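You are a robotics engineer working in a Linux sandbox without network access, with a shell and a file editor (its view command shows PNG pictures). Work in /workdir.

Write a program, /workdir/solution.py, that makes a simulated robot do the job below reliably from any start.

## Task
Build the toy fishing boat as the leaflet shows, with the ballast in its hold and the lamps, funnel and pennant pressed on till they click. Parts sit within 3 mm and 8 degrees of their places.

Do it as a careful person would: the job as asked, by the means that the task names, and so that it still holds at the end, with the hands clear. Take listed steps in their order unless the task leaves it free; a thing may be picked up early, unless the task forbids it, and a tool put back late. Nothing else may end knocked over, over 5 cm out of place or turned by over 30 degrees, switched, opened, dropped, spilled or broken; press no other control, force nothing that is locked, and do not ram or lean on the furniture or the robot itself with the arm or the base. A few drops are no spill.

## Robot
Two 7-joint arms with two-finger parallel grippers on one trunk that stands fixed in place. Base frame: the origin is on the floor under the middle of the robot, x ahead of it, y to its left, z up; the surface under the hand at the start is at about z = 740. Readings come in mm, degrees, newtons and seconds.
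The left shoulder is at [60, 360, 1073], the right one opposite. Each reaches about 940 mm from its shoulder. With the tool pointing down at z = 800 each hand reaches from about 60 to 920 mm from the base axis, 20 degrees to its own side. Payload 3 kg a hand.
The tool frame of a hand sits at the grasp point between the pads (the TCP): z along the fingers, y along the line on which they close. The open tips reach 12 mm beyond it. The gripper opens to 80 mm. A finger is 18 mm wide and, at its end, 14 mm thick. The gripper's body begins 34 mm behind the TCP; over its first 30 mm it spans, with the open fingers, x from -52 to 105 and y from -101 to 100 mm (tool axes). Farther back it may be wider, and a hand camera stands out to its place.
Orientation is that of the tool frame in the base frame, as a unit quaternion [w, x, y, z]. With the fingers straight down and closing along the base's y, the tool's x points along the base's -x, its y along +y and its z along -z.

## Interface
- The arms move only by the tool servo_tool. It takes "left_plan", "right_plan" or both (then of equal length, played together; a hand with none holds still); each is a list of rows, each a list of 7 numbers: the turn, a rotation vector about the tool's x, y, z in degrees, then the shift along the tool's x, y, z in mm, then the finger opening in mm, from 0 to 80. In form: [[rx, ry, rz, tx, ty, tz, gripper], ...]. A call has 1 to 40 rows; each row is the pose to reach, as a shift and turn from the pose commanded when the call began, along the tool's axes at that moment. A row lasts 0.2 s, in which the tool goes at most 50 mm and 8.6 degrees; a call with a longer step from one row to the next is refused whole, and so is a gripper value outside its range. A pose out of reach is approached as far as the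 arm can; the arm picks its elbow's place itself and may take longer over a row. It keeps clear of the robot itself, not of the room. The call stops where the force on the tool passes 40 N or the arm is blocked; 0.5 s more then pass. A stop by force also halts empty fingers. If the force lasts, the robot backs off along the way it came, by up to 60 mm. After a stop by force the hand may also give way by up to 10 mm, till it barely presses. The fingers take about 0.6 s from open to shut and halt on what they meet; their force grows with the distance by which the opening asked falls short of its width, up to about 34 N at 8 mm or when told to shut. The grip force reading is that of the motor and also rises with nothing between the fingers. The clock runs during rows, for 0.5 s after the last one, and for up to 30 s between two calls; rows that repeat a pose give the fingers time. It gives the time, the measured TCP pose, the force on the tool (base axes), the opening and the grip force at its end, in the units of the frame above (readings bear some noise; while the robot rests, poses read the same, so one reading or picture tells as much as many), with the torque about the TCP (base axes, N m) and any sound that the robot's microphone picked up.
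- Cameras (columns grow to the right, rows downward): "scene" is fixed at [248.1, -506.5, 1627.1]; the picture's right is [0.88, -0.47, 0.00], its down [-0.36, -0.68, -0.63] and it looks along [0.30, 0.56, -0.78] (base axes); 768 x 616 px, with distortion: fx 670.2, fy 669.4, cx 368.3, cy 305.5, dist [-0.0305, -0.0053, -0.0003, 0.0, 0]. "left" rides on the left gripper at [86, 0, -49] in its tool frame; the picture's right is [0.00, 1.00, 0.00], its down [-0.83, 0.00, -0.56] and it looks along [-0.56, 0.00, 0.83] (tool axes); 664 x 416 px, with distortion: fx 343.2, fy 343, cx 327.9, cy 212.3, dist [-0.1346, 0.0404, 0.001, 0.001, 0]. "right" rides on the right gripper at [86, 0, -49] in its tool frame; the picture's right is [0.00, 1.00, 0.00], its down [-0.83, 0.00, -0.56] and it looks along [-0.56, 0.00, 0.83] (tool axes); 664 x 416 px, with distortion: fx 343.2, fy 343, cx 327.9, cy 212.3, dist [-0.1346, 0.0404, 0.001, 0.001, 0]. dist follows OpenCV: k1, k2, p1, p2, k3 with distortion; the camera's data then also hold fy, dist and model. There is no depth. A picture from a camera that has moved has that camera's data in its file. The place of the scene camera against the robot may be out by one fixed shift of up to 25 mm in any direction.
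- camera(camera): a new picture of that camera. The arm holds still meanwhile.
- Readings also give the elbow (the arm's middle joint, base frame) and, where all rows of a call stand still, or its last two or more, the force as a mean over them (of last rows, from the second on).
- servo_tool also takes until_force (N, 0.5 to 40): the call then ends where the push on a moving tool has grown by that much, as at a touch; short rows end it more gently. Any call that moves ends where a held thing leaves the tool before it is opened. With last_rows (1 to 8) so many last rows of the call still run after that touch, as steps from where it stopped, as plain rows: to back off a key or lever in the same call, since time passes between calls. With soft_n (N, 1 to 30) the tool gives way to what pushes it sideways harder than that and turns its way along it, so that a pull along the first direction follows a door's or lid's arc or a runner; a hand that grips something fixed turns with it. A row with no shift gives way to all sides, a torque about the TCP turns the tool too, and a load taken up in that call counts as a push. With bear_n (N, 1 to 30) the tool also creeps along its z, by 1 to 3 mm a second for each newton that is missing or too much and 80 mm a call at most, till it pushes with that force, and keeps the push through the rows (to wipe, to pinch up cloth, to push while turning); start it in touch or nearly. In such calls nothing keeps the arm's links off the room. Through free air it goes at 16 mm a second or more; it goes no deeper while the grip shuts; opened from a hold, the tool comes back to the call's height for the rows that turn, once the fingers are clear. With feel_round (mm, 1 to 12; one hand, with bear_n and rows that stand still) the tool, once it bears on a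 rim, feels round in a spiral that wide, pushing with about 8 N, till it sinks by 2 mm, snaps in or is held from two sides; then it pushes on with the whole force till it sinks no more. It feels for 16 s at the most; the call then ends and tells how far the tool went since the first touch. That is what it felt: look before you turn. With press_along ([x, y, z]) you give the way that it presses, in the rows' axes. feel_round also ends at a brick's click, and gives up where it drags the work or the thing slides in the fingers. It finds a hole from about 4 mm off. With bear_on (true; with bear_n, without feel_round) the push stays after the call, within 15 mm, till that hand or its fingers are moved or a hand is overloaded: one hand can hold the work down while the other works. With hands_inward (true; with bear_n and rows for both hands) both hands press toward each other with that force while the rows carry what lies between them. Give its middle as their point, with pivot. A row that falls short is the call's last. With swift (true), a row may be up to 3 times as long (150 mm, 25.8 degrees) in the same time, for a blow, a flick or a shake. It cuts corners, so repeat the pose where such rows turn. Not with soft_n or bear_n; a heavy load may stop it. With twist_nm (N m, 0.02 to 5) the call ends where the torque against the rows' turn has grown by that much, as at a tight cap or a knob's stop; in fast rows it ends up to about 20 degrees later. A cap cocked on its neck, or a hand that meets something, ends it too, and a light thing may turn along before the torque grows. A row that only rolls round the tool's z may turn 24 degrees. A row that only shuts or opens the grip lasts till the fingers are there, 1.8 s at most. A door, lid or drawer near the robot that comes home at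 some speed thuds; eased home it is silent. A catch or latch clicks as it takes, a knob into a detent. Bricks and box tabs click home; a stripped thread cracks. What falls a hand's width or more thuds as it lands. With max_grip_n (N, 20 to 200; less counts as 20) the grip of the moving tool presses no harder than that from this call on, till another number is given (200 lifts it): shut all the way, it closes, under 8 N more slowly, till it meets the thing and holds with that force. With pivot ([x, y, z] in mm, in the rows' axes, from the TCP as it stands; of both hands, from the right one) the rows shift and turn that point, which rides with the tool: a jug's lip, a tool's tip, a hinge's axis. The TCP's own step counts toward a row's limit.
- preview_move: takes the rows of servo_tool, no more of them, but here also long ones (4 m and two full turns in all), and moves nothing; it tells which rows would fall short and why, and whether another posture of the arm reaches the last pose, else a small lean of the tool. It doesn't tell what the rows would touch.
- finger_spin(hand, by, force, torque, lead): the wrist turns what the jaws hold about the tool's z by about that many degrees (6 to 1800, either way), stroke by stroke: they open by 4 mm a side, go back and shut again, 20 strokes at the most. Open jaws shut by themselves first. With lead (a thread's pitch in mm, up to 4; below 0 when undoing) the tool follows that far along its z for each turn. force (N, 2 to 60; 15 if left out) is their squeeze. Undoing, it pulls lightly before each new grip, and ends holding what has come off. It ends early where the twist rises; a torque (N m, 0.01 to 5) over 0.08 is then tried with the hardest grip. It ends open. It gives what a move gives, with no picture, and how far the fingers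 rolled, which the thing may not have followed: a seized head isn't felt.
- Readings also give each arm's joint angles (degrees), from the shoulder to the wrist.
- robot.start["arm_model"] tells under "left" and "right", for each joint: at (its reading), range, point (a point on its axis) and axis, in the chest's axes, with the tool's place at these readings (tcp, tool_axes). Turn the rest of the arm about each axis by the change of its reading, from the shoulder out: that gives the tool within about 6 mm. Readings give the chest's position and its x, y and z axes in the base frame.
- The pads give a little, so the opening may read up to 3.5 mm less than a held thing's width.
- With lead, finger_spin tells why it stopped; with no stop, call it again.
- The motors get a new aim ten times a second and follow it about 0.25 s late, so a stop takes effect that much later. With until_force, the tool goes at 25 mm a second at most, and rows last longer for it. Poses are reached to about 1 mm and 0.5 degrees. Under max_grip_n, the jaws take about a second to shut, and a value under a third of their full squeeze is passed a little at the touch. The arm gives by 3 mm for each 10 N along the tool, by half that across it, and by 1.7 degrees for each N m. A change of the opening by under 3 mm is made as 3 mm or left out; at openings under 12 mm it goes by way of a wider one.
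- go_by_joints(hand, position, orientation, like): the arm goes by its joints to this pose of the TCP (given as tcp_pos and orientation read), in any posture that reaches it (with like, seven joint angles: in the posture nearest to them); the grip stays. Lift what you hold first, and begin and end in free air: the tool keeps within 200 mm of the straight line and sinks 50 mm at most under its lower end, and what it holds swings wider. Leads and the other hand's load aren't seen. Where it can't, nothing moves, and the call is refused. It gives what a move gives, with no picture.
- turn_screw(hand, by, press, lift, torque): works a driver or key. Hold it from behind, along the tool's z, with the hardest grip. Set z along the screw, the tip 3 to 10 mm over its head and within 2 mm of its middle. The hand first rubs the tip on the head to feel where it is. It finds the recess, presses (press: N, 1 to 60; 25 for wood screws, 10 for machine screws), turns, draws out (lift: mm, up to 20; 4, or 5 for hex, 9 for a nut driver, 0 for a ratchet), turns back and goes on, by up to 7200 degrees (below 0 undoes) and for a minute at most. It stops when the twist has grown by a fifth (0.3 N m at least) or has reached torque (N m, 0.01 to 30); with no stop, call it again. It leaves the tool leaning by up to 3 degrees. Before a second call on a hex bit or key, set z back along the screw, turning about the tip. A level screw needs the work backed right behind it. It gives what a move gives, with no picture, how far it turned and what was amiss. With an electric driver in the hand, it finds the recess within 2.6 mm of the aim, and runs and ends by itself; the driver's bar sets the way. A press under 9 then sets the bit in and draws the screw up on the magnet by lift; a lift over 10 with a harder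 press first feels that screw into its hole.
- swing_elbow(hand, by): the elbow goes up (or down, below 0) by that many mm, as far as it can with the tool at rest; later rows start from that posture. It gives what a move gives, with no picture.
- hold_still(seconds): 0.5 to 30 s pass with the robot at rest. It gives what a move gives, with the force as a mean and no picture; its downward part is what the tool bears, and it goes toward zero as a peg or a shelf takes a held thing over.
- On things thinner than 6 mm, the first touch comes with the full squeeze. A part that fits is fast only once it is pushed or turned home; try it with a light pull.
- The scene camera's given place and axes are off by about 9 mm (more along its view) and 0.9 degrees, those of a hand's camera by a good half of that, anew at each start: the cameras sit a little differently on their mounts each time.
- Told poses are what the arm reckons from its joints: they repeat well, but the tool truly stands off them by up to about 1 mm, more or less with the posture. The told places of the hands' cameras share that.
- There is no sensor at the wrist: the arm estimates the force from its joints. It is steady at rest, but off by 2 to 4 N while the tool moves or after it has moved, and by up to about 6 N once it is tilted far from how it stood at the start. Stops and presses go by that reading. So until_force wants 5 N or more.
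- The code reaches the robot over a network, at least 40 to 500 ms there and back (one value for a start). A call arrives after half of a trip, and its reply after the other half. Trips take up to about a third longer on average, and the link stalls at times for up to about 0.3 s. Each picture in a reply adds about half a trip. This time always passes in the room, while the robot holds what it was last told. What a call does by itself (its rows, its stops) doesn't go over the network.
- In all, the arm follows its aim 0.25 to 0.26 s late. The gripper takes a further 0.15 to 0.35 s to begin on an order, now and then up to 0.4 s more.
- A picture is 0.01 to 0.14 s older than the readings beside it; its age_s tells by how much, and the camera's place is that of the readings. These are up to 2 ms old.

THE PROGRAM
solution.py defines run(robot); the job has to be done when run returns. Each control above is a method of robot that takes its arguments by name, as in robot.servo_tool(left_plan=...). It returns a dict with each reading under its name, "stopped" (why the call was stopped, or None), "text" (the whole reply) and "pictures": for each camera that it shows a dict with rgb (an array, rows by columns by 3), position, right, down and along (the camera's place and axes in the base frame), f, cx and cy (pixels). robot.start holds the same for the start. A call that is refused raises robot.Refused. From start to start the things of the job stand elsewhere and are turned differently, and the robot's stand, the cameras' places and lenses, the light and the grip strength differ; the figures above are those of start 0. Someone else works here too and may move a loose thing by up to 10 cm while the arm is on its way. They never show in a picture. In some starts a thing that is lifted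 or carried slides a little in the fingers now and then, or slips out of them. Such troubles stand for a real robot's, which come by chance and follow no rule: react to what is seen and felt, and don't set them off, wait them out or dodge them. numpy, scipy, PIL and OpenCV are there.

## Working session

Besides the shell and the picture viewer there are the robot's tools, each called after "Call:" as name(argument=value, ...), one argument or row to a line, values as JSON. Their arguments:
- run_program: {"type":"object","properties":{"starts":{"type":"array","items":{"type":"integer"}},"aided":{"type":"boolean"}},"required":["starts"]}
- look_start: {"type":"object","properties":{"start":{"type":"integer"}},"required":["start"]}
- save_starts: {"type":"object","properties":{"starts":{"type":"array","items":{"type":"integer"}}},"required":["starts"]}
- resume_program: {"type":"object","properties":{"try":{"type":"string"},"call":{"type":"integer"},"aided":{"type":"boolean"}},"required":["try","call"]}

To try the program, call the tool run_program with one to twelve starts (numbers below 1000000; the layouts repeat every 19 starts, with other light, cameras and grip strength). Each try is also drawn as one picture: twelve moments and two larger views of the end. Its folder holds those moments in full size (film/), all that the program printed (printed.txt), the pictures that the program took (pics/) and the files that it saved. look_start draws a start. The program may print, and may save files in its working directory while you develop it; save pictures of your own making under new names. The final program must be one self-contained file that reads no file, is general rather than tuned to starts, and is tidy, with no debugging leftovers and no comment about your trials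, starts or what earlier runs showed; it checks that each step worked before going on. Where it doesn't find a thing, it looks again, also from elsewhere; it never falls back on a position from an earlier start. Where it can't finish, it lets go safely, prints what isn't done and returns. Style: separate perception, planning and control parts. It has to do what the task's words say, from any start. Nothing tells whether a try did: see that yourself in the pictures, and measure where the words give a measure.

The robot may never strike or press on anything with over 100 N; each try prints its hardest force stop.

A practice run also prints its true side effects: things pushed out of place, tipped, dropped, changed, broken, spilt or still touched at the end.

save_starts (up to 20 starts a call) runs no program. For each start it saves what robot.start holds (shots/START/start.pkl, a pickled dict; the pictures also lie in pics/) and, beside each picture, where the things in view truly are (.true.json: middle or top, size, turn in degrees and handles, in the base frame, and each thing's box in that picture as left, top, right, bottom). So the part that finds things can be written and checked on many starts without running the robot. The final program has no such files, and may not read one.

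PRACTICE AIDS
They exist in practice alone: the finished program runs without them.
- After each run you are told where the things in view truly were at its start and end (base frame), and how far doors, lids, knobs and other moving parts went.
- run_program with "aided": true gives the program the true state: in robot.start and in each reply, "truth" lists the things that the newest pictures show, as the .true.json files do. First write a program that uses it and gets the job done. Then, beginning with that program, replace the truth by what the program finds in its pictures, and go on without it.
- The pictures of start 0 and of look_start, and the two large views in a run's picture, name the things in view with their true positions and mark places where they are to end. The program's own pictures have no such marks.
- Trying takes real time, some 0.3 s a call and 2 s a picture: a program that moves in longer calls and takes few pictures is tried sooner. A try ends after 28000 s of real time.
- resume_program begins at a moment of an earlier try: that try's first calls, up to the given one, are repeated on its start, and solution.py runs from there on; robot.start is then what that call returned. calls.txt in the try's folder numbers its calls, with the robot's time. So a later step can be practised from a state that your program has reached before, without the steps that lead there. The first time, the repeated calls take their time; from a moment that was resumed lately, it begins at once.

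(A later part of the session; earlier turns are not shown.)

```bash
cd /workdir && cat src/4_planning.py
```

```text
# ======================================================================================
# Planning
# ======================================================================================

SIDES = {'left': 1, 'right': -1}
LOOK_HEIGHTS = (105.0, 35.0)    # how far from a part the hand stops to look at it
GAPS = (14.0, 8.0, 3.6)         # how much wider than a part the fingers open, if there is room
STEEP_TILTS = (-33, -29, -24, 40, 46, 51)   # of the hand, to take a part that is to be turned upright
# Where to try for a seat, one after another, along the tool's x and y. The camera tells x less well.
PECKS = ((0, 0), (0, 0), (0.8, 0), (-0.8, 0), (0, 0.7), (0, -0.7), (1.6, 0), (-1.6, 0),
         (0.9, 0.8), (-0.9, -0.8), (0.9, -0.8), (-0.9, 0.8), (2.4, 0), (-2.4, 0))


class Kinematics:
    """One arm's joints, from the robot's model of it."""

    def __init__(self, model, chest):
        self.at, self.limits = np.array(model['at']), np.array(model['range']).T
        self.points, self.axes = apply(chest, model['point']), unit(np.array(model['axis']) @ chest[:3, :3].T)
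        self.tool = chest @ pose(model['tcp'], np.array(model['tool_axes']).T)
        self.natural = np.array([0.0, 10, 0, 115, 0, 60, -45])

    def forward(self, joints):
        """For each row of joint angles: the tool's pose, and each joint's point and axis."""
        frames, points, axes = np.tile(np.eye(4), (len(joints), 1, 1)), [], []
        for point, axis, angles in zip(self.points, self.axes, np.radians(joints - self.at).T[..., None, None]):
            points.append(frames[:, :3, :3] @ point + frames[:, :3, 3]), axes.append(frames[:, :3, :3] @ axis)
            screw = np.zeros((4, 4))
            screw[:3, :3] = [[0, -axis[2], axis[1]], [axis[2], 0, -axis[0]], [-axis[1], axis[0], 0]]
            screw[:3, 3] = -screw[:3, :3] @ point
            frames = frames @ (np.eye(4) + np.sin(angles) * screw + (1 - np.cos(angles)) * (screw @ screw))
        return frames @ self.tool, np.stack(points, 1), np.stack(axes, 1)

    def step(self, joints, goals, eagerness):
        """Joint angles nearer to the goals, and how far off they were."""
        tools, points, axes = self.forward(joints)
        error = np.c_[(goals[:, :3, 3] - tools[:, :3, 3]) / 5, turn_of(goals[:, :3, :3] @ tools[:, :3, :3].swapaxes(1, 2))]
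        levers = np.concatenate([np.radians(np.cross(axes, tools[:, None, :3, 3] - points)) / 5, axes], 2)
        eager = levers * eagerness[:, None]
        change = (eager @ np.linalg.solve(levers.swapaxes(1, 2) @ eager + 0.002 * np.eye(6), error[..., None]))[..., 0]
        return joints + change / np.maximum(1, abs(change[:, :6]).max(1, keepdims=True) / 25), norm(error, axis=1)

    def strain(self, joints):
        """A cost for being near the joints' limits, the stretched arm and the straight wrist; inf beyond them."""
        low, high = np.maximum(self.limits[0] + 5, [-999, -999, -999, 16, -999, 14, -999]), self.limits[1] - 5
        room = np.minimum(joints - low, high - joints)
        return np.where(room.min(1) > 0, (np.maximum(1 - room / [20, 15, 20, 25, 30, 15, 25], 0) ** 2).sum(1) * 4, np.inf)

    def solve(self, goals):
        """Natural postures for the tool's poses, and their strain."""
        joints = np.tile(self.natural, (len(goals), 1))
        for _ in range(20):
            joints, error = self.step(joints, goals, np.array([1, 1, 0.5, 1, 1, 1, 20]))
            joints[:, 3:] = np.clip(joints[:, 3:], [8, -170, 5, -999], [178, 170, 180, 999])
        joints[:, 6] = self.natural[6] + wrap(joints[:, 6] - self.natural[6])
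        return joints, np.where(error < 0.5, self.strain(joints), np.inf)

    def follow(self, path, joints):
        """The postures that the arm goes through on a path; None if it can't, or if its wrist would flip."""
        postures = [np.array(joints, float)]
        for tool in path:
            joints = postures[-1][None]
            for _ in range(3):
                joints, error = self.step(joints, tool[None], np.array([1, 1, 1, 1, 1, 1, 2]))
            if error[0] > 1 or joints[0, 5] < min(8, postures[0][5] - 1):
                return None
            postures.append(joints[0])
        return np.array(postures[1:])

    def balls(self, joints):
        """Balls that cover forearm and wrist, as rows of middle and radius."""
        tools, points, axes = self.forward(joints)
        elbow, wrist, flange = points[:, 3], points[:, 5], tools[:, :3, 3] - 207 * tools[:, :3, 2]
        middles = [(elbow + share * (wrist - elbow), 62) for share in np.linspace(0, 1, 9)]
        middles += [(wrist + 30 * side * axes[:, 5], 58) for side in (-1, 1)] + [((wrist + flange) / 2, 52)]
        middles += [(tools[:, :3, 3] - back * tools[:, :3, 2], 50) for back in (125, 165, 207, 260)]
        return np.vstack([np.c_[middle, np.full(len(middle), radius)] for middle, radius in middles])


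def hand_boxes(shut, opened):
    """The hand's half at y > 0, its fingers swept between two openings: ranges of x, y and z, and room to keep."""
    a, b = shut / 2, opened / 2
    return np.array([(-9, 9, a, b + 14, 7, 12, 0.6), (-9, 9, a, b + 14, -8, 7, 0.8), (-9, 9, a + 2, b + 20, -18, -8, 1.2),
                     (-10, 10, a + 8, b + 26, -34, -18, 1.5), (-19, 19, -1, 101, -62, -34, 2.5),
                     (-22, 22, -1, 101, -105, -62, 3), (-32, 32, -1, 92, -147, -105, 5), (-52, -19, -1, 17, -80, -45, 3),
                     (20, 82, -1, 6, -95, -66, 4), (73, 96, -1, 15, -80, -48.5, 3), (96, 106, -1, 15, -74, -59, 4)])


class Surroundings:
    """Tells how much room there is between the robot and a cloud of obstacles over the table."""
    PLENTY = 25.0

    def __init__(self, obstacles, caution=1.0):
        self.points, self.extra, self.caution = obstacles[:, :3], obstacles[:, 3] * caution, caution
        self.tree = cKDTree(self.points)

    def for_hand(self, tool, shut, opened):
        """The room of each of the hand's boxes."""
        boxes = hand_boxes(shut, opened)
        middles, halves = (boxes[:, 1:6:2] + boxes[:, 0:6:2]) / 2, (boxes[:, 1:6:2] - boxes[:, 0:6:2]) / 2
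        near = np.array(self.tree.query_ball_point(apply(tool, (0, 0, -70)), 150, return_sorted=False), int)
        local = (self.points[near] - tool[:3, 3]) @ tool[:3, :3]
        local[:, 1] = abs(local[:, 1])
        close = (local[:, 2] < 12 + self.PLENTY) & (local[:, 0] > -85) & ((local[:, 1] < 50) | (abs(local[:, 0]) < 60))
        gaps = norm(np.maximum(abs(local[close, None] - middles) - halves, 0), axis=2) - self.extra[near[close], None]
        up = np.array([tool[2, 0], -abs(tool[2, 1]), tool[2, 2]])
        heights = tool[2, 3] + middles @ up - halves @ abs(up) - TABLE_Z
        return np.minimum((gaps - boxes[:, 6]).min(0, initial=self.PLENTY), heights - boxes[:, 6])

    def for_balls(self, balls):
        distances, nearest = self.tree.query(balls[:, :3], distance_upper_bound=balls[:, 3].max() + 2 * self.PLENTY)
        gaps = np.minimum(distances - np.r_[self.extra, 0][nearest], balls[:, 2] - TABLE_Z) - balls[:, 3]
        return gaps.min(initial=self.PLENTY)


@dataclass(eq=False)
class Move:
    """One pick and put."""
    side: str
    part: Part
    grip: Grip
    span: float                 # the part's width between the fingers before they turn it
    hold: np.ndarray            # the part's pose in the tool's frame
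    start: np.ndarray           # the part's poses before and after
    cost: float
    goal: np.ndarray = None
    final: bool = False
    gripped: np.ndarray = None  # the hold as it was when the fingers shut

    @property
    def pick(self):
        return self.start @ inv(self.hold)

    @property
    def put(self):
        return self.goal @ inv(self.hold)

    def over(self, height, offset=(0, 0)):
        """The tool's pose with the part so far from its goal along its own z, and offset along the tool's x and y."""
        return self.goal @ pose(height * UP) @ inv(self.hold) @ pose((*offset, 0))

    @property
    def carry(self):
        """The tool's poses between which the part is carried."""
        return (raised(self.pick, 34 if self.part.name == 'mast' else 20),
                self.over(self.part.lead + 22) if self.final else raised(self.put, 20))

    @property
    def load(self):
        return apply(self.hold, self.part.shape.cloud[::7])

    @cached_property
    def approach(self):
        """Poses that the hand passes near the pick, or near the put once that is chosen: the nearest first."""
        if self.goal is None:
            return [backed(self.pick, distance) for distance in (0, 12, 35, 70, LOOK_HEIGHTS[0])]
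        heights = np.linspace(0, 50 + self.part.lead * self.final, 5)
        return [backed(self.put, distance) for distance in (0, 20, 50)] + [raised(self.put, h) for h in heights[1:]]


def elbow_swing(joints):
    """How far the elbow is swung out of the upright plane through shoulder and wrist, as a sine."""
    return abs(np.sin(np.radians(joints[..., 1])) * np.sin(np.radians(joints[..., 2])))


def backed(tool, distance):
    return tool @ pose((0, 0, -distance))


def upright(placed):
    return bool(placed[2, 2] > 0.85)


def differs(part, a, b):
    """Whether two poses of a part are so far apart that a plan for one won't do for the other."""
    shift = norm(apply(a, part.shape.middle) - apply(b, part.shape.middle))
    return shift > 8 or norm(turn_of(a @ inv(b))) > 10


def centred(hold, grip):
    """The hold once the fingers have pushed the part to their middle."""
    return pose((0, -apply(hold, grip.point)[1], 0)) @ hold


def looking_at(point, yaw, tilt, distance):
    """The tool's pose from which its camera sees a point straight ahead."""
    return pose(point, aim(yaw, tilt)) @ pose(-apply(CAMERA_MOUNT, (0, 0, distance)))


def closing_lines(grip, placed, fine):
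    """The lines on which the fingers may shut at a grip, both ways round, if they are level enough."""
    axis = placed[:3, :3] @ (grip.across or grip.around)
    if grip.across:
        lines = [axis, -axis]
    else:
        first = placed[:3, 0] if abs(axis[2]) > 0.99 else unit(np.cross(axis, UP))
        lines = [turn(angle * axis) @ first for angle in np.arange(0, 360, 7.5 if fine else 15)]
    return [line for line in lines if abs(line[2]) < 0.65]


def picks(part, placed, tilts, skews=(0,), rises=(0,), fine=False):
    """The ways to take a part where it rests. Fingers that come askew turn it a little as they shut."""
    bottom = max(apply(placed, part.shape.corners)[:, 2].min(), TABLE_Z)
    for rank, grip in enumerate(part.grips):
        point, lines = apply(placed, grip.point), closing_lines(grip, placed, fine)
        floors = [(UP, point[2] - bottom)] + [(placed[:3, 2], grip.point[2] - grip.floor)] * upright(placed)
        all_round = not grip.across and abs(placed[2, :3] @ grip.around) > 0.9
        for line, tilt, skew, rise in product(lines, tilts, (0,) if all_round else skews, rises):
            up = unit(UP - line * line[2])
            axes = np.array([np.cross(up, line), line, -up]).T @ rot('y', tilt)
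            tips = (9, (grip.width + GAPS[1]) / 2 + 14, 12)
            lift = rise + max(0, *((1.5 + abs(normal @ axes) @ tips - room) / (normal @ up) for normal, room in floors))
            skew /= 2 if grip.across else 1
            if lift * abs(up @ axes[:, 2]) < 10 and lift * abs(up @ axes[:, 0]) < 7.2:
                start = pose(point, rot('z', skew)) @ pose(-point) @ placed
                hold = inv(pose(point + lift * up, axes)) @ placed
                span = (grip.width + 18 * np.sin(np.radians(abs(skew)))) / np.cos(np.radians(skew))
                cost = 0.3 * rank + 5 * abs(line[2]) + abs(skew) / 8 + rise / 3
                yield from ((Move(side, part, grip, span, hold, start, cost), tilt) for side in SIDES)


def split(tool):
    """A tool pose as place, lean from straight down (a rotation vector) and yaw."""
    lean = unit(np.cross(-UP, tool[:3, 2])) * angle_between(-UP, tool[:3, 2])
    return np.r_[tool[:3, 3], lean, heading((turn(-lean) @ tool[:3, :3] @ DOWN)[:, 0])]


def through(stations, step=30.0):
    """Tool poses along straight legs between stations, which are given as split() gives them."""
    path = []
    for a, b in zip(stations, stations[1:]):
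        rows = int(np.ceil(max(norm((b - a)[:3]) / step, (norm((b - a)[3:6]) + abs(b[6] - a[6])) / 7)))
        path += [pose(v[:3], turn(v[3:6]) @ aim(v[6])) for v in np.linspace(a, b, rows + 1)[1:]]
    return path


def ways(first, last, shoulder, low):
    """Lists of stations between two, the lowest first. Low ways keep near the table till they have to climb."""
    def station(place, height, turned):
        return np.r_[place[:2], height, turned[3:]]

    top, distance = max(first[2], last[2]), norm((first - last)[:2])
    for rise, stop in product((0, 25), (80, 130, 190)) if low and last[2] > first[2] + 25 else ():
        foot = last + (first - last) * min(stop / max(distance, 1), 1)
        yield [first, station(first, first[2] + rise, first), station(foot, first[2] + rise, last),
               station(foot, top + rise, last), station(last, top + rise, last), last]
    for rise, pull in ((0, 0), (20, 0), (40, 0), (70, 0), (35, 70), (110, 0), (80, 130), (150, 70), (200, 150)):
        tops = [station(end[:2] + pull * unit(shoulder[:2] - end[:2]), top + rise, end) for end in (first, last)]
        yield [first] + tops + [last]
    for rise, pull in ((15, 0), (60, 0), (120, 0), (120, 100)):
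        tops = [station(end[:2] + pull * unit(shoulder[:2] - end[:2]), top + rise, end) for end in (first, last)]
        yield [first, tops[0]] + [end * (1, 1, 1, 0, 0, 0, 1) for end in tops] + [tops[1], last]
    for height, pull in product(np.arange(min(first[2], last[2]), top - 20, 45), (0, 90)):
        yield [first] + [station(end[:2] + pull * unit(shoulder[:2] - end[:2]), height, end) for end in (first, last)] + [last]


@dataclass
class Route:
    path: list
    room: float
    within_limits: bool     # whether the joints keep well within their limits
    elbow_up: bool

    @property
    def easy(self):
        return self.within_limits and self.elbow_up


class Planner:
    """Chooses how to move a part, and the hand's way through the air."""

    def __init__(self, kinematics, scene):
        self.kinematics, self.scene = kinematics, scene
        self.failures = []      # the parts, sides and tool poses of picks and puts that have not worked

    @staticmethod
    def parking(side):
        return pose((420, 430 * SIDES[side], 1180), aim(0))

    @staticmethod
    def twisted(joints):
        return elbow_swing(joints) > 0.2 or abs(joints[2]) > 50 or abs(joints[4]) > 110 or joints[5] < 5

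    @staticmethod
    def overlooks(side, round_number):
        """Tool poses from which the camera sees this side's half of the table, other ones in each of three rounds."""
        places = {'left': ((430, 350), (690, 350), (670, 130), (430, 110)),
                  'right': ((430, -280), (690, -280), (660, -60), (430, -20))}
        dx, dy, yaw, tilt = ((0, 0, 0, 15), (-20, 90, 25, 5), (10, 30, -35, 20))[round_number % 3]
        return [pose((x + dx, y + dy * SIDES[side], 1070), aim(yaw * SIDES[side], tilt)) for x, y in places[side]]

    def hull_views(self, side):
        return self.reachable(side, [looking_at(self.scene.hull[:3, 3], yaw * SIDES[side], tilt, 250)
                                     for yaw, tilt in ((45, -10), (-90, 0), (-170, 30))], np.inf)

    def views_around(self, side, point):
        """A few tool poses from which the camera sees the table around a point: from above and from two sides."""
        return [tool for tilts, yaws in (((25, 10, -5), (0, -60, 60)), ((0, 15, -15), (-70, -110, -40)), ((0, 15, -15), (70, 110, 40)))
                for tool in self.reachable(side, [looking_at(np.r_[point[:2], TABLE_Z], yaw, tilt, 330)
                                                  for tilt, yaw in product(tilts, yaws)], 5)[:1]]

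    def reachable(self, side, tools, most_strain):
        room, strains = self.surroundings(side), self.kinematics[side].solve(np.array(tools))[1]
        return [tool for tool, strain in zip(tools, strains) if strain < most_strain and room.for_hand(tool, 0, 80).min() > 15]

    def surroundings(self, side, without=None, caution=1.0):
        other = self.parking('left' if side == 'right' else 'right')
        hand = list(product(range(-50, 110, 30), range(-100, 101, 25), range(-300, 20, 30)))
        hand = np.c_[apply(other, hand), np.full(len(hand), 15)]
        return Surroundings(np.r_[self.scene.obstacles(without), hand], caution)

    def next_move(self, part):
        """The move that fits the part, or else the first of those that make that possible."""
        for caution in (1.0, 0.3):
            rooms = {side: self.surroundings(side, part.shape, caution) for side in SIDES}
            move = self.first_move(part, self.scene.loose[part], rooms)
            if move:
                return move
        return None

    def first_move(self, part, placed, rooms, may_shift=True):
        """Fits an upright part and stands up a lying one; shifts it first where that is much the easier way."""
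        ready = upright(placed) or part.name == 'mast'
        best = self.completed((self.fittings if ready else self.erections)(part, placed, rooms), rooms)
        if may_shift and (best is None or best.cost > (10 if upright(placed) else 18)):
            shift = self.completed(self.shifts(part, placed, rooms), rooms)
            if shift and (best is None or shift.cost < best.cost):
                return shift
        return best

    def completed(self, moves, rooms):
        """The best of the first few moves, with the cost of what has to follow it."""
        best = None
        for move in islice(moves, 8):
            if best and best.cost < move.cost + (9 if upright(move.goal) else 15):
                break
            if not self.has_ways(move, rooms[move.side]):
                continue
            if move.final:
                return move
            after = self.first_move(move.part, move.part.settled(move.goal), rooms, False)
            if after and (best is None or move.cost + after.cost + 2 < best.cost):
                best = replace(move, cost=move.cost + after.cost + 2)
        return best

    def has_ways(self, move, room):
        """Whether the hand can get from its parking place to the pick, and with the part to the put."""
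        parking, (lifted, arrived) = self.parking(move.side), move.carry
        parked, picking = self.kinematics[move.side].solve(np.array([parking, lifted]))[0]
        legs = ((parking, parked, backed(move.pick, LOOK_HEIGHTS[0]), move.span + GAPS[0], None),
                (lifted, picking, arrived, move.span, move.load))
        routes = (self.route(move.side, *leg, room) for leg in legs)
        return all(route and (route.within_limits or room.caution < 1) for route in routes)

    def fittings(self, part, placed, rooms):
        yaws = np.arange(0, 360, 360 / (part.turns or 24))
        goals = [(self.scene.seat(part) @ pose(axes=rot('z', yaw)), 0) for yaw in yaws]
        moves = [replace(move, final=True, cost=move.cost + abs(tilt) / 9)
                 for move, tilt in picks(part, placed, (0, 12, -12, 24, -24) if upright(placed) else STEEP_TILTS, rises=(0, 3))]
        return self.cheapest(moves, lambda move: goals, rooms)

    def erections(self, part, placed, rooms):
        """Moves that stand a lying part up, or lay an inverted one down: the fingers turn it, and it drops the rest."""
        spots, inverted = self.spots(part, placed), placed[2, 2] < -0.95

        def goals(move):
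            erect = np.degrees(np.arctan2(move.hold[0, 2], -move.hold[2, 2]))
            erect -= np.sign(erect) * 90 * inverted
            shorts = np.arange(0, (12 if inverted else part.topple) + 1, 4)
            tilts = [(erect - np.sign(erect) * short, 4.4 * (short / part.topple) ** 2) for short in shorts]
            return [(raised(on_table(part, aim(yaw, tilt) @ move.hold[:3, :3], spot), 1.5), cost + detour)
                    for (tilt, cost), (spot, detour), yaw in product(tilts, spots, range(0, 360, 30)) if -34 < tilt < 53]

        return self.cheapest([move for move, _ in picks(part, placed, STEEP_TILTS) if abs(move.hold[1, 2]) < 0.2], goals, rooms)

    def shifts(self, part, placed, rooms):
        """Moves that lay a part, as it rests, where it is easier to reach. The mast stands only in its block."""
        goals = self.layings(part, placed)
        if rooms['left'].caution < 1:
            ways = picks(part, placed, range(-32, 50, 8), range(-30, 31, 6), (0, 3, 6), fine=True)
        else:
            ways = picks(part, placed, (0, 15, -15, 30, -30, 42), (0, -12, 12, -24, 24))
        moves = [replace(move, cost=move.cost + abs(tilt) / 12) for move, tilt in ways]
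        return self.cheapest([] if part.name == 'mast' and upright(placed) else moves, lambda move: goals, rooms)

    def layings(self, part, placed):
        """Poses on the table in which the part has about the same side up as now, each with a cost."""
        axes = part.settled(placed)[:3, :3]
        return [(on_table(part, rot('z', yaw) @ axes, spot), detour)
                for (spot, detour), yaw in product(self.spots(part, placed), range(0, 360, 45))]

    def way_out(self, move, tool):
        """A move that puts a held part back on the table."""
        rooms = {move.side: self.surroundings(move.side, caution=0.3)}
        moves = [replace(move, goal=goal, cost=cost, final=False) for goal, cost in self.layings(move.part, tool @ move.hold)]
        return next(self.cheapest(moves, None, rooms), None)

    def spots(self, part, placed):
        """A few free places on the table that are in easy reach, each with a cost."""
        grid = np.array(list(product(range(380, 640, 35), self.scene.hull[1, 3] + np.arange(-420, 421, 35))))
        room = cKDTree(self.scene.obstacles(part.shape)[::3, :2]).query(grid)[0] - norm(part.shape.corners[:, :2], axis=1).max()
        ways = norm(grid - placed[:2, 3], axis=1) + norm(grid - self.scene.seat(part)[:2, 3], axis=1)
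        costs = ways / 400 + np.maximum(130 - room, 0) / 30 + np.maximum(430 - grid[:, 0], 0) / 60
        costs, chosen = np.where(room > 35, costs, np.inf), []
        while len(chosen) < 4 and costs.min() < np.inf:
            chosen.append((grid[costs.argmin()], costs.min()))
            costs[norm(grid - chosen[-1][0], axis=1) < 110] = np.inf
        return [(spot, cost - chosen[0][1]) for spot, cost in chosen]

    def cheapest(self, moves, goals, rooms):
        """Whole moves that the arms can make, the cheapest first; picks are given their goals as they come up."""
        queue, order, expanded = [], count(), set()

        def enter(batch):
            for side, kinematics in self.kinematics.items():
                own = [move for move in batch if move.side == side]
                if own:
                    joints, strains = kinematics.solve(np.array([move.approach[i] for move in own for i in (0, 2, -1)]))
                    for move, postures, strain in zip(own, joints.reshape(-1, 3, 7), strains.reshape(-1, 3) @ (0.6, 0.15, 0.25)):
                        heappush(queue, (move.cost + strain + self.misgivings(move), next(order), move, postures))

        enter(moves)
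        while queue and queue[0][0] < np.inf:
            cost, _, move, postures = heappop(queue)
            spins = move.part.turns == 0 and upright(move.start)
            kind = (move.side, move.grip, tuple((move.hold[:3, 2] if spins else move.hold.ravel()).round(1)))
            if move.goal is None and kind in expanded:
                continue
            if postures is not None:
                heappush(queue, (cost + self.tightness(move, postures, rooms[move.side]), next(order), move, None))
            elif move.goal is None:
                expanded.add(kind)
                enter([replace(move, goal=goal, cost=cost + extra) for goal, extra in goals(move)])
            else:
                yield replace(move, cost=cost)

    def misgivings(self, move):
        """A cost for reaching across to the other arm's side, and for what has failed before."""
        tool = move.approach[0]
        failed = sum(part is move.part and side == move.side and norm((tool - other)[:3, 3]) < 15
                     and norm(turn_of(tool @ inv(other))) < 25 for part, side, other in self.failures)
        return max(-SIDES[move.side] * tool[1, 3] - 120, 0) / 50 + 2.5 * failed

    def tightness(self, move, postures, room):
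        """A cost for little room at the move's pick or put and on the way there; inf if there is none."""
        width, passed = move.grip.width, move.approach
        sunk = move.goal is not None and move.final and move.part.seat[2] < -10
        opened = move.span + (GAPS[2] if sunk or room.caution < 1 else GAPS[1])
        least = np.r_[room.for_hand(passed[0], width, opened), room.for_balls(self.kinematics[move.side].balls(postures))]
        least[-1] -= 8 * room.caution
        for tool in passed[1:]:
            if least.min() > 0:
                least[:-1] = np.minimum(least[:-1], room.for_hand(tool, width, opened))
        if least.min() > 0 and move.goal is None:
            own = Surroundings(np.c_[apply(move.start, move.part.shape.cloud), np.zeros(len(move.part.shape.cloud))])
            least = least * min(own.for_hand(tool, width + 3, opened).min() > 0 for tool in passed[:3])
        if least.min() <= 0:
            return np.inf
        return 3 * max(1 - least[1:4].min() / 4, 0) ** 2 + 4 * max(1 - least[4:].min() / 10, 0) ** 2

    def opening(self, move, tool, width):
        """How wide the fingers may open around the part, with the tool at this pose."""
        room = self.surroundings(move.side, move.part.shape, 0.3)
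        gap = next((gap for gap in GAPS if min(room.for_hand(backed(tool, distance), width, width + gap)[1:4].min()
                                               for distance in (0, 15, 35)) > gap / 10), GAPS[-1])
        return min(80.0, width + gap)

    def route(self, side, start, joints, goal, opening, load=None, room=None):
        """A way through the air, as low as leaves room; None if there is none. load is a held part's points."""
        kinematics, room, found = self.kinematics[side], room or self.surroundings(side), []

        def room_at(tool):
            least = room.for_hand(tool, 0, opening).min()
            return least if load is None else min(least, room.for_balls(np.c_[apply(tool, load), np.zeros(len(load))]))

        wanted = min(18 if load is None else 11, room_at(start) - 1, room_at(goal) - 1)
        first, last = split(start), split(goal)
        short_way = wrap(last[6] - first[6])
        for winding in (short_way, short_way - 360 * np.sign(short_way)):
            last[6] = first[6] + winding
            for stations in ways(first, last, kinematics.points[0], low=load is not None):
                path = through(stations) or [goal]
                postures = kinematics.follow(path, joints)
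                if postures is None:
                    continue
                if not kinematics.limits[0, 6] < postures[-1, 6] < kinematics.limits[1, 6]:
                    break
                least = min([wanted, room.for_balls(kinematics.balls(postures))] + [room_at(tool) for tool in path])
                route = Route(path, least, kinematics.strain(postures[len(path) // 4:]).max() < np.inf,
                              elbow_swing(postures).max() < 0.42)
                if least == wanted and route.easy:
                    return route
                if least > min(wanted - 1, 3):
                    found.append(route)
        return max(found, key=lambda route: (route.within_limits, route.room), default=None)
```

```bash
cd /workdir && cat dev/wrap.py dev/tumble.py sm.sh ed.py
```

```text
# ---- development wrapper (not part of the final file) ----
import pickle as _pickle, time as _time, traceback as _tb, builtins as _bi
np.set_printoptions(suppress=True, linewidth=220, precision=2)
_S = dict(clock=0, calls=0, truth={}, pics=[], t0=_time.time())
def _log(*a):
    with open('log.txt', 'a') as f: _bi.print(f"{_S['calls']:4d} {_S['clock']:6.1f}", *a, file=f)
def print(*a):
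    _log('PRINT', *a); _bi.print(*a)
def _yt(T): return f"{T[:3,3].round(1)} y{heading(-T[:3,0]):.0f} t{np.degrees(np.arcsin(T[2,0])):.0f}"
_NAMES={'ballast':'ballast weight','lifebuoy':'toy lifebuoy','funnel':'ship funnel','roof':'wheelhouse roof'}
def _err(part, T):
    t = _S['truth'].get(_NAMES.get(part.name, part.name))
    if not t: return ''
    return f"ERR {apply(T, part.shape.middle) - t['centre']} tilt {t['tilt']}/{angle_between(T[:3,2],UP):.0f} yaw {t['yaw']}/{heading(T[:3,0]):.0f}"
class _Robot:
    def __init__(s, r): s.r = r; s.start = r.start; s.Refused = r.Refused
    def __getattr__(s, name):
        def call(**kw):
            try: o = getattr(s.r, name)(**kw)
            except s.r.Refused as e:
                _log('REFUSED', name, e); raise
            _S['calls'] += 1; _S['clock'] = o.get('clock', _S['clock'])
            if name == 'camera':
                _S['truth'] = {t['name']: t for t in o.get('truth') or []}
            else:
                side = kw.get('hand') or ('left' if 'left_plan' in kw else 'right')
                extra = [l[:110] for l in o['text'].split('\n') if not l.startswith(('left_', 'right_', 'chest', 'clock')) and 'joints allow' not in l]
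                _log('  ', name[:5], side[0], len(kw.get(side + '_plan', ())), kw.get('until_force', 'feel' if 'feel_round' in kw else ''), o[side + '_tcp_pos'], 'F', o[side + '_force'], 'w', o[side + '_width'], 'q', np.round(o[side + '_joint angles']).astype(int), 'el', int(o[side + '_elbow'][1]), *extra)
            return o
        return call
def _hook(owner, name, after):
    f = owner[name] if isinstance(owner, dict) else getattr(owner, name)
    def g(*a, **k):
        t = _time.time(); r = f(*a, **k); m = after(r, *a, **k)
        if m is not None: _log(name, m, f'({_time.time() - t:.1f}s)')
        return r
    owner.__setitem__(name, g) if isinstance(owner, dict) else setattr(owner, name, g)
_G = globals()
_hook(Planner, 'next_move', lambda m, s, p: f"== {p.name} " + (f"{m.side} cost {m.cost:.1f} w{m.grip.width} {_yt(m.pick)} > {_yt(m.put)} final {m.final}" if m else 'NONE'))
_hook(Planner, 'route', lambda r, s, side, a, q, b, *x, **k: f"{side} to {_yt(b)} " + (f"rows {len(r.path)} top {max(t[2,3] for t in r.path):.0f} room {r.room:.0f} {'' if r.within_limits else 'STRAINED'} {'' if r.elbow_up else 'ELBOW'}" if r else 'NONE'))
_hook(Scene, 'recognise', lambda r, s, p, v: f"{p.name} {r} {s.loose[p][:3,3]} {_err(p, s.loose[p])}")
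_hook(Scene, 'note_loose', lambda r, s, p, g, *a: f"{p.name} {r} e{g.edges:.2f} c{g.colours:.2f} {g.pose[:3,3]} up {g.pose[2,2]:.1f}")
_hook(Scene, 'find_fallen', lambda r, s, p, v, *a: f"{p.name} {r} " + (f"{s.loose[p][:3,3]} up {s.loose[p][2,:3]} {_err(p, s.loose[p])}" if r else ''))
_hook(Scene, 'calibrate', lambda r, s, v: f"{r} {s.hull[:3,3]} {heading(s.hull[:3,0]):.2f} " + str([c.error for c in dict.fromkeys(x.camera for x in v)]))
_hook(Scene, 'track_boat', lambda r, s, v: f"{r} {s.hull[:3,3]} {heading(s.hull[:3,0]):.2f} ")
_hook(Scene, 'track_mast', lambda r, s, v: f"{r} {twist_of(s.fitted[s.mast])} {_S.get('fit', '')[:5]} {_err(s.mast, s.hull @ s.fitted[s.mast])} " + ''.join(_err(p, s.hull @ T) for p, T in s.fitted.items() if p.name == 'pennant'))
_hook(Scene, 'confirm', lambda r, s, p, T, v: f"{p.name} {r} {_S.get('fit', '')} {_err(p, T)}")
_hook(_G, 'fit', lambda r, sh, T, *a, **k: _S.update(fit=f"e{r[1]:.2f} off {twist_of(inv(T) @ r[0])}"))
_hook(_G, 'find_in_hand', lambda r, p, g, h, v: f"{p.name} e{r.edges:.2f} G{_err(p, v.tool @ h)} change {r.pose[:3,3] - h[:3,3]} {turn_of(r.pose @ inv(h))} {_err(p, v.tool @ r.pose)}")
_hook(_G, 'settle', lambda r, sh, g, v, b, c=None, reach=5, lean=0: f"e{r.edges:.2f} c{r.colours:.2f}" if reach == 2 else None)
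_hook(Builder, 'insert', lambda r, s, arm, move, off: f"{move.part.name} {r} {(arm.tool @ move.hold)[:3, 3] - move.goal[:3, 3]}")
def _looked(v, arm):
    b = _S.get('builder'); sc = b.scene
    _S['pics'].append(dict(call=_S['calls'], side=arm.side, width=arm.width, error=arm.camera.error.copy(), cast=arm.camera.cast, truth=_S['truth'],
        hull=sc.fixed.get(HULL), block=sc.fixed.get(BLOCK), leaflet=sc.fixed.get(LEAFLET), loose={p.name: T for p, T in sc.loose.items()}, fitted={p.name: T for p, T in sc.fitted.items()}))
    return arm.side[0]
_hook(Arm, 'look', _looked)
_hook(Builder, '__init__', lambda r, s, robot: _S.update(builder=s))
_run = run
def run(robot):
    try: _run(_Robot(robot))
    except Exception:
        print(_tb.format_exc()[-1500:])
    finally:
        _pickle.dump(_S['pics'], open('pics.pkl', 'wb')); print(f"calls {_S['calls']} pictures {len(_S['pics'])} clock {_S['clock']} real {_time.time() - _S['t0']:.0f}")


def _flip(b, part, angle, h):
    pl = b.planner
    for _ in range(4):
        placed = b.scene.loose[part]; rooms = {s: pl.surroundings(s, part.shape, 1.0) for s in SIDES}; spots = pl.spots(part, placed)
        def goals(move):
            t0 = np.degrees(np.arcsin(move.pick[2, 0])); t = t0 + angle * (1 if t0 < 0 else -1)
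            gs = [(raised(on_table(part, aim(yaw, t) @ move.hold[:3, :3], spot), h), d) for (spot, d), yaw in product(spots, range(0, 360, 30))]
            return [g for g in gs if g[0][2, 2] < placed[2, 2] - 0.5]
        ms = [m for m, _ in picks(part, placed, STEEP_TILTS) if abs(m.hold[1, 2]) < 0.2 and (part.name not in ('ballast', 'hatch cover') or m.grip.width > 30)]
        move = next((m for m in islice(pl.cheapest(ms, goals, rooms), 10) if pl.has_ways(m, rooms[m.side])), None)
        if move is None: print('TEST no flip', part.name); return
        arm = b.ready(move.side); move = b.take(arm, move)
        if move: break
    b.travel(arm, move.carry[1], move.load); arm.feel(line(arm.tool, move.put, 3), 5); b.let_go(arm, move)
    b.scene.tumbled.add(part); b.locate(part)
    print('TEST flipped', part.name, b.scene.loose[part][2, :3], _err(part, b.scene.loose[part]))
def _run(robot):
    b = Builder(robot); b.survey(); K = {p.name: p for p in b.parts}
    A = b.scene.hull[0, 3] > 635
    plan = [('mast', [80], 3), ('lookout tub', [80, 80], 2), ('wheelhouse', [80], 2), ('ballast', [125], 30), ('funnel', [80], 2)] if A else \
           [('mast', [80], 3), ('lookout tub', [80], 2), ('wheelhouse', [80, 80], 2), ('hatch cover', [125], 30), ('deck house', [80, 80], 2)]
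    for name, angles, h in plan:
        part = K[name]
        if part.on_mast and K['mast'] not in b.scene.fitted: continue
        try:
            if part not in b.scene.loose: b.locate(part)
            for angle in angles: _flip(b, part, angle, h)
            if name == 'mast': print('TEST mast', b.install(part)); continue
            for _ in range(5):
                if upright(b.scene.loose[part]):
                    b.locate(part)
                    if upright(b.scene.loose[part]): break
                b.advance(part)
            print('TEST done', name, b.scene.loose[part][2, :3], _err(part, b.scene.loose[part]))
        except Exception as e: print('TEST', name, repr(e), _tb.format_exc()[-300:] if not isinstance(e, Setback) else '')
#!/bin/bash
# short summary of a run
f=$(ls -d /workdir/runs/$1*/log.txt | head -1)
grep -E "PRINT|REFUSED| insert | confirm |feel |next_move|swing|go_by|find_fallen|snap" $f | python3 -c "
import sys,re
o=''
for l in sys.stdin:
    w=l.split()
    if 'next_move' in l:
        m=re.search(r'== (.*) (left|right) cost ([\d.]+).*final (\w+)',l)
        o+='\n'+w[0]+' '+(m[1]+' '+m[2][0]+m[3]+(' ' if m[4]=='True' else ' move') if m else l[12:].strip())
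    elif ' insert ' in l: o+=' in'+('+' if 'True' in l else '-')+re.sub(' +',' ',l[l.index('['):l.index(']')+1])
    elif ' confirm ' in l: o+=' '+('ok ' if 'True' in l else 'NOT ')+re.search(r'e\d\.\d+',l)[0]
    elif ' feel ' in l: o+=' FR'+('' if 'it sank' in l else '('+l.split(' el ')[1][4:70].strip()+')')+(' SNAP' if 'snap' in l else '')
    elif 'snap' in l: o+=' snap'+w[5]
    elif 'swing' in l and 'REF' not in l: o+=' sw'
    elif 'go_by' in l and 'REF' not in l: o+=' gj'
    else: o+='\n   '+re.sub(' +',' ',l.strip())[:150]
print(re.sub(r'\n\d+ ([\w ]+ [lr][\d.]+ move)',r' | \1',o))
"
def sub(f,a,b,n=1):
    import glob
    f=glob.glob(f'/workdir/src/{f}_*.py')[0] if isinstance(f,int) else f
    s=open(f).read(); assert s.count(a)>=1,(f,a); assert n==0 or s.count(a)==n,(f,a,s.count(a)); open(f,'w').write(s.replace(a,b))
def between(f,a,b,new):
    import glob
    f=glob.glob(f'/workdir/src/{f}_*.py')[0] if isinstance(f,int) else f
    s=open(f).read(); assert s.count(a)==1,(f,a,s.count(a)); i=s.index(a); j=s.index(b,i+1) if b else len(s); open(f,'w').write(s[:i]+new+s[j:])
```

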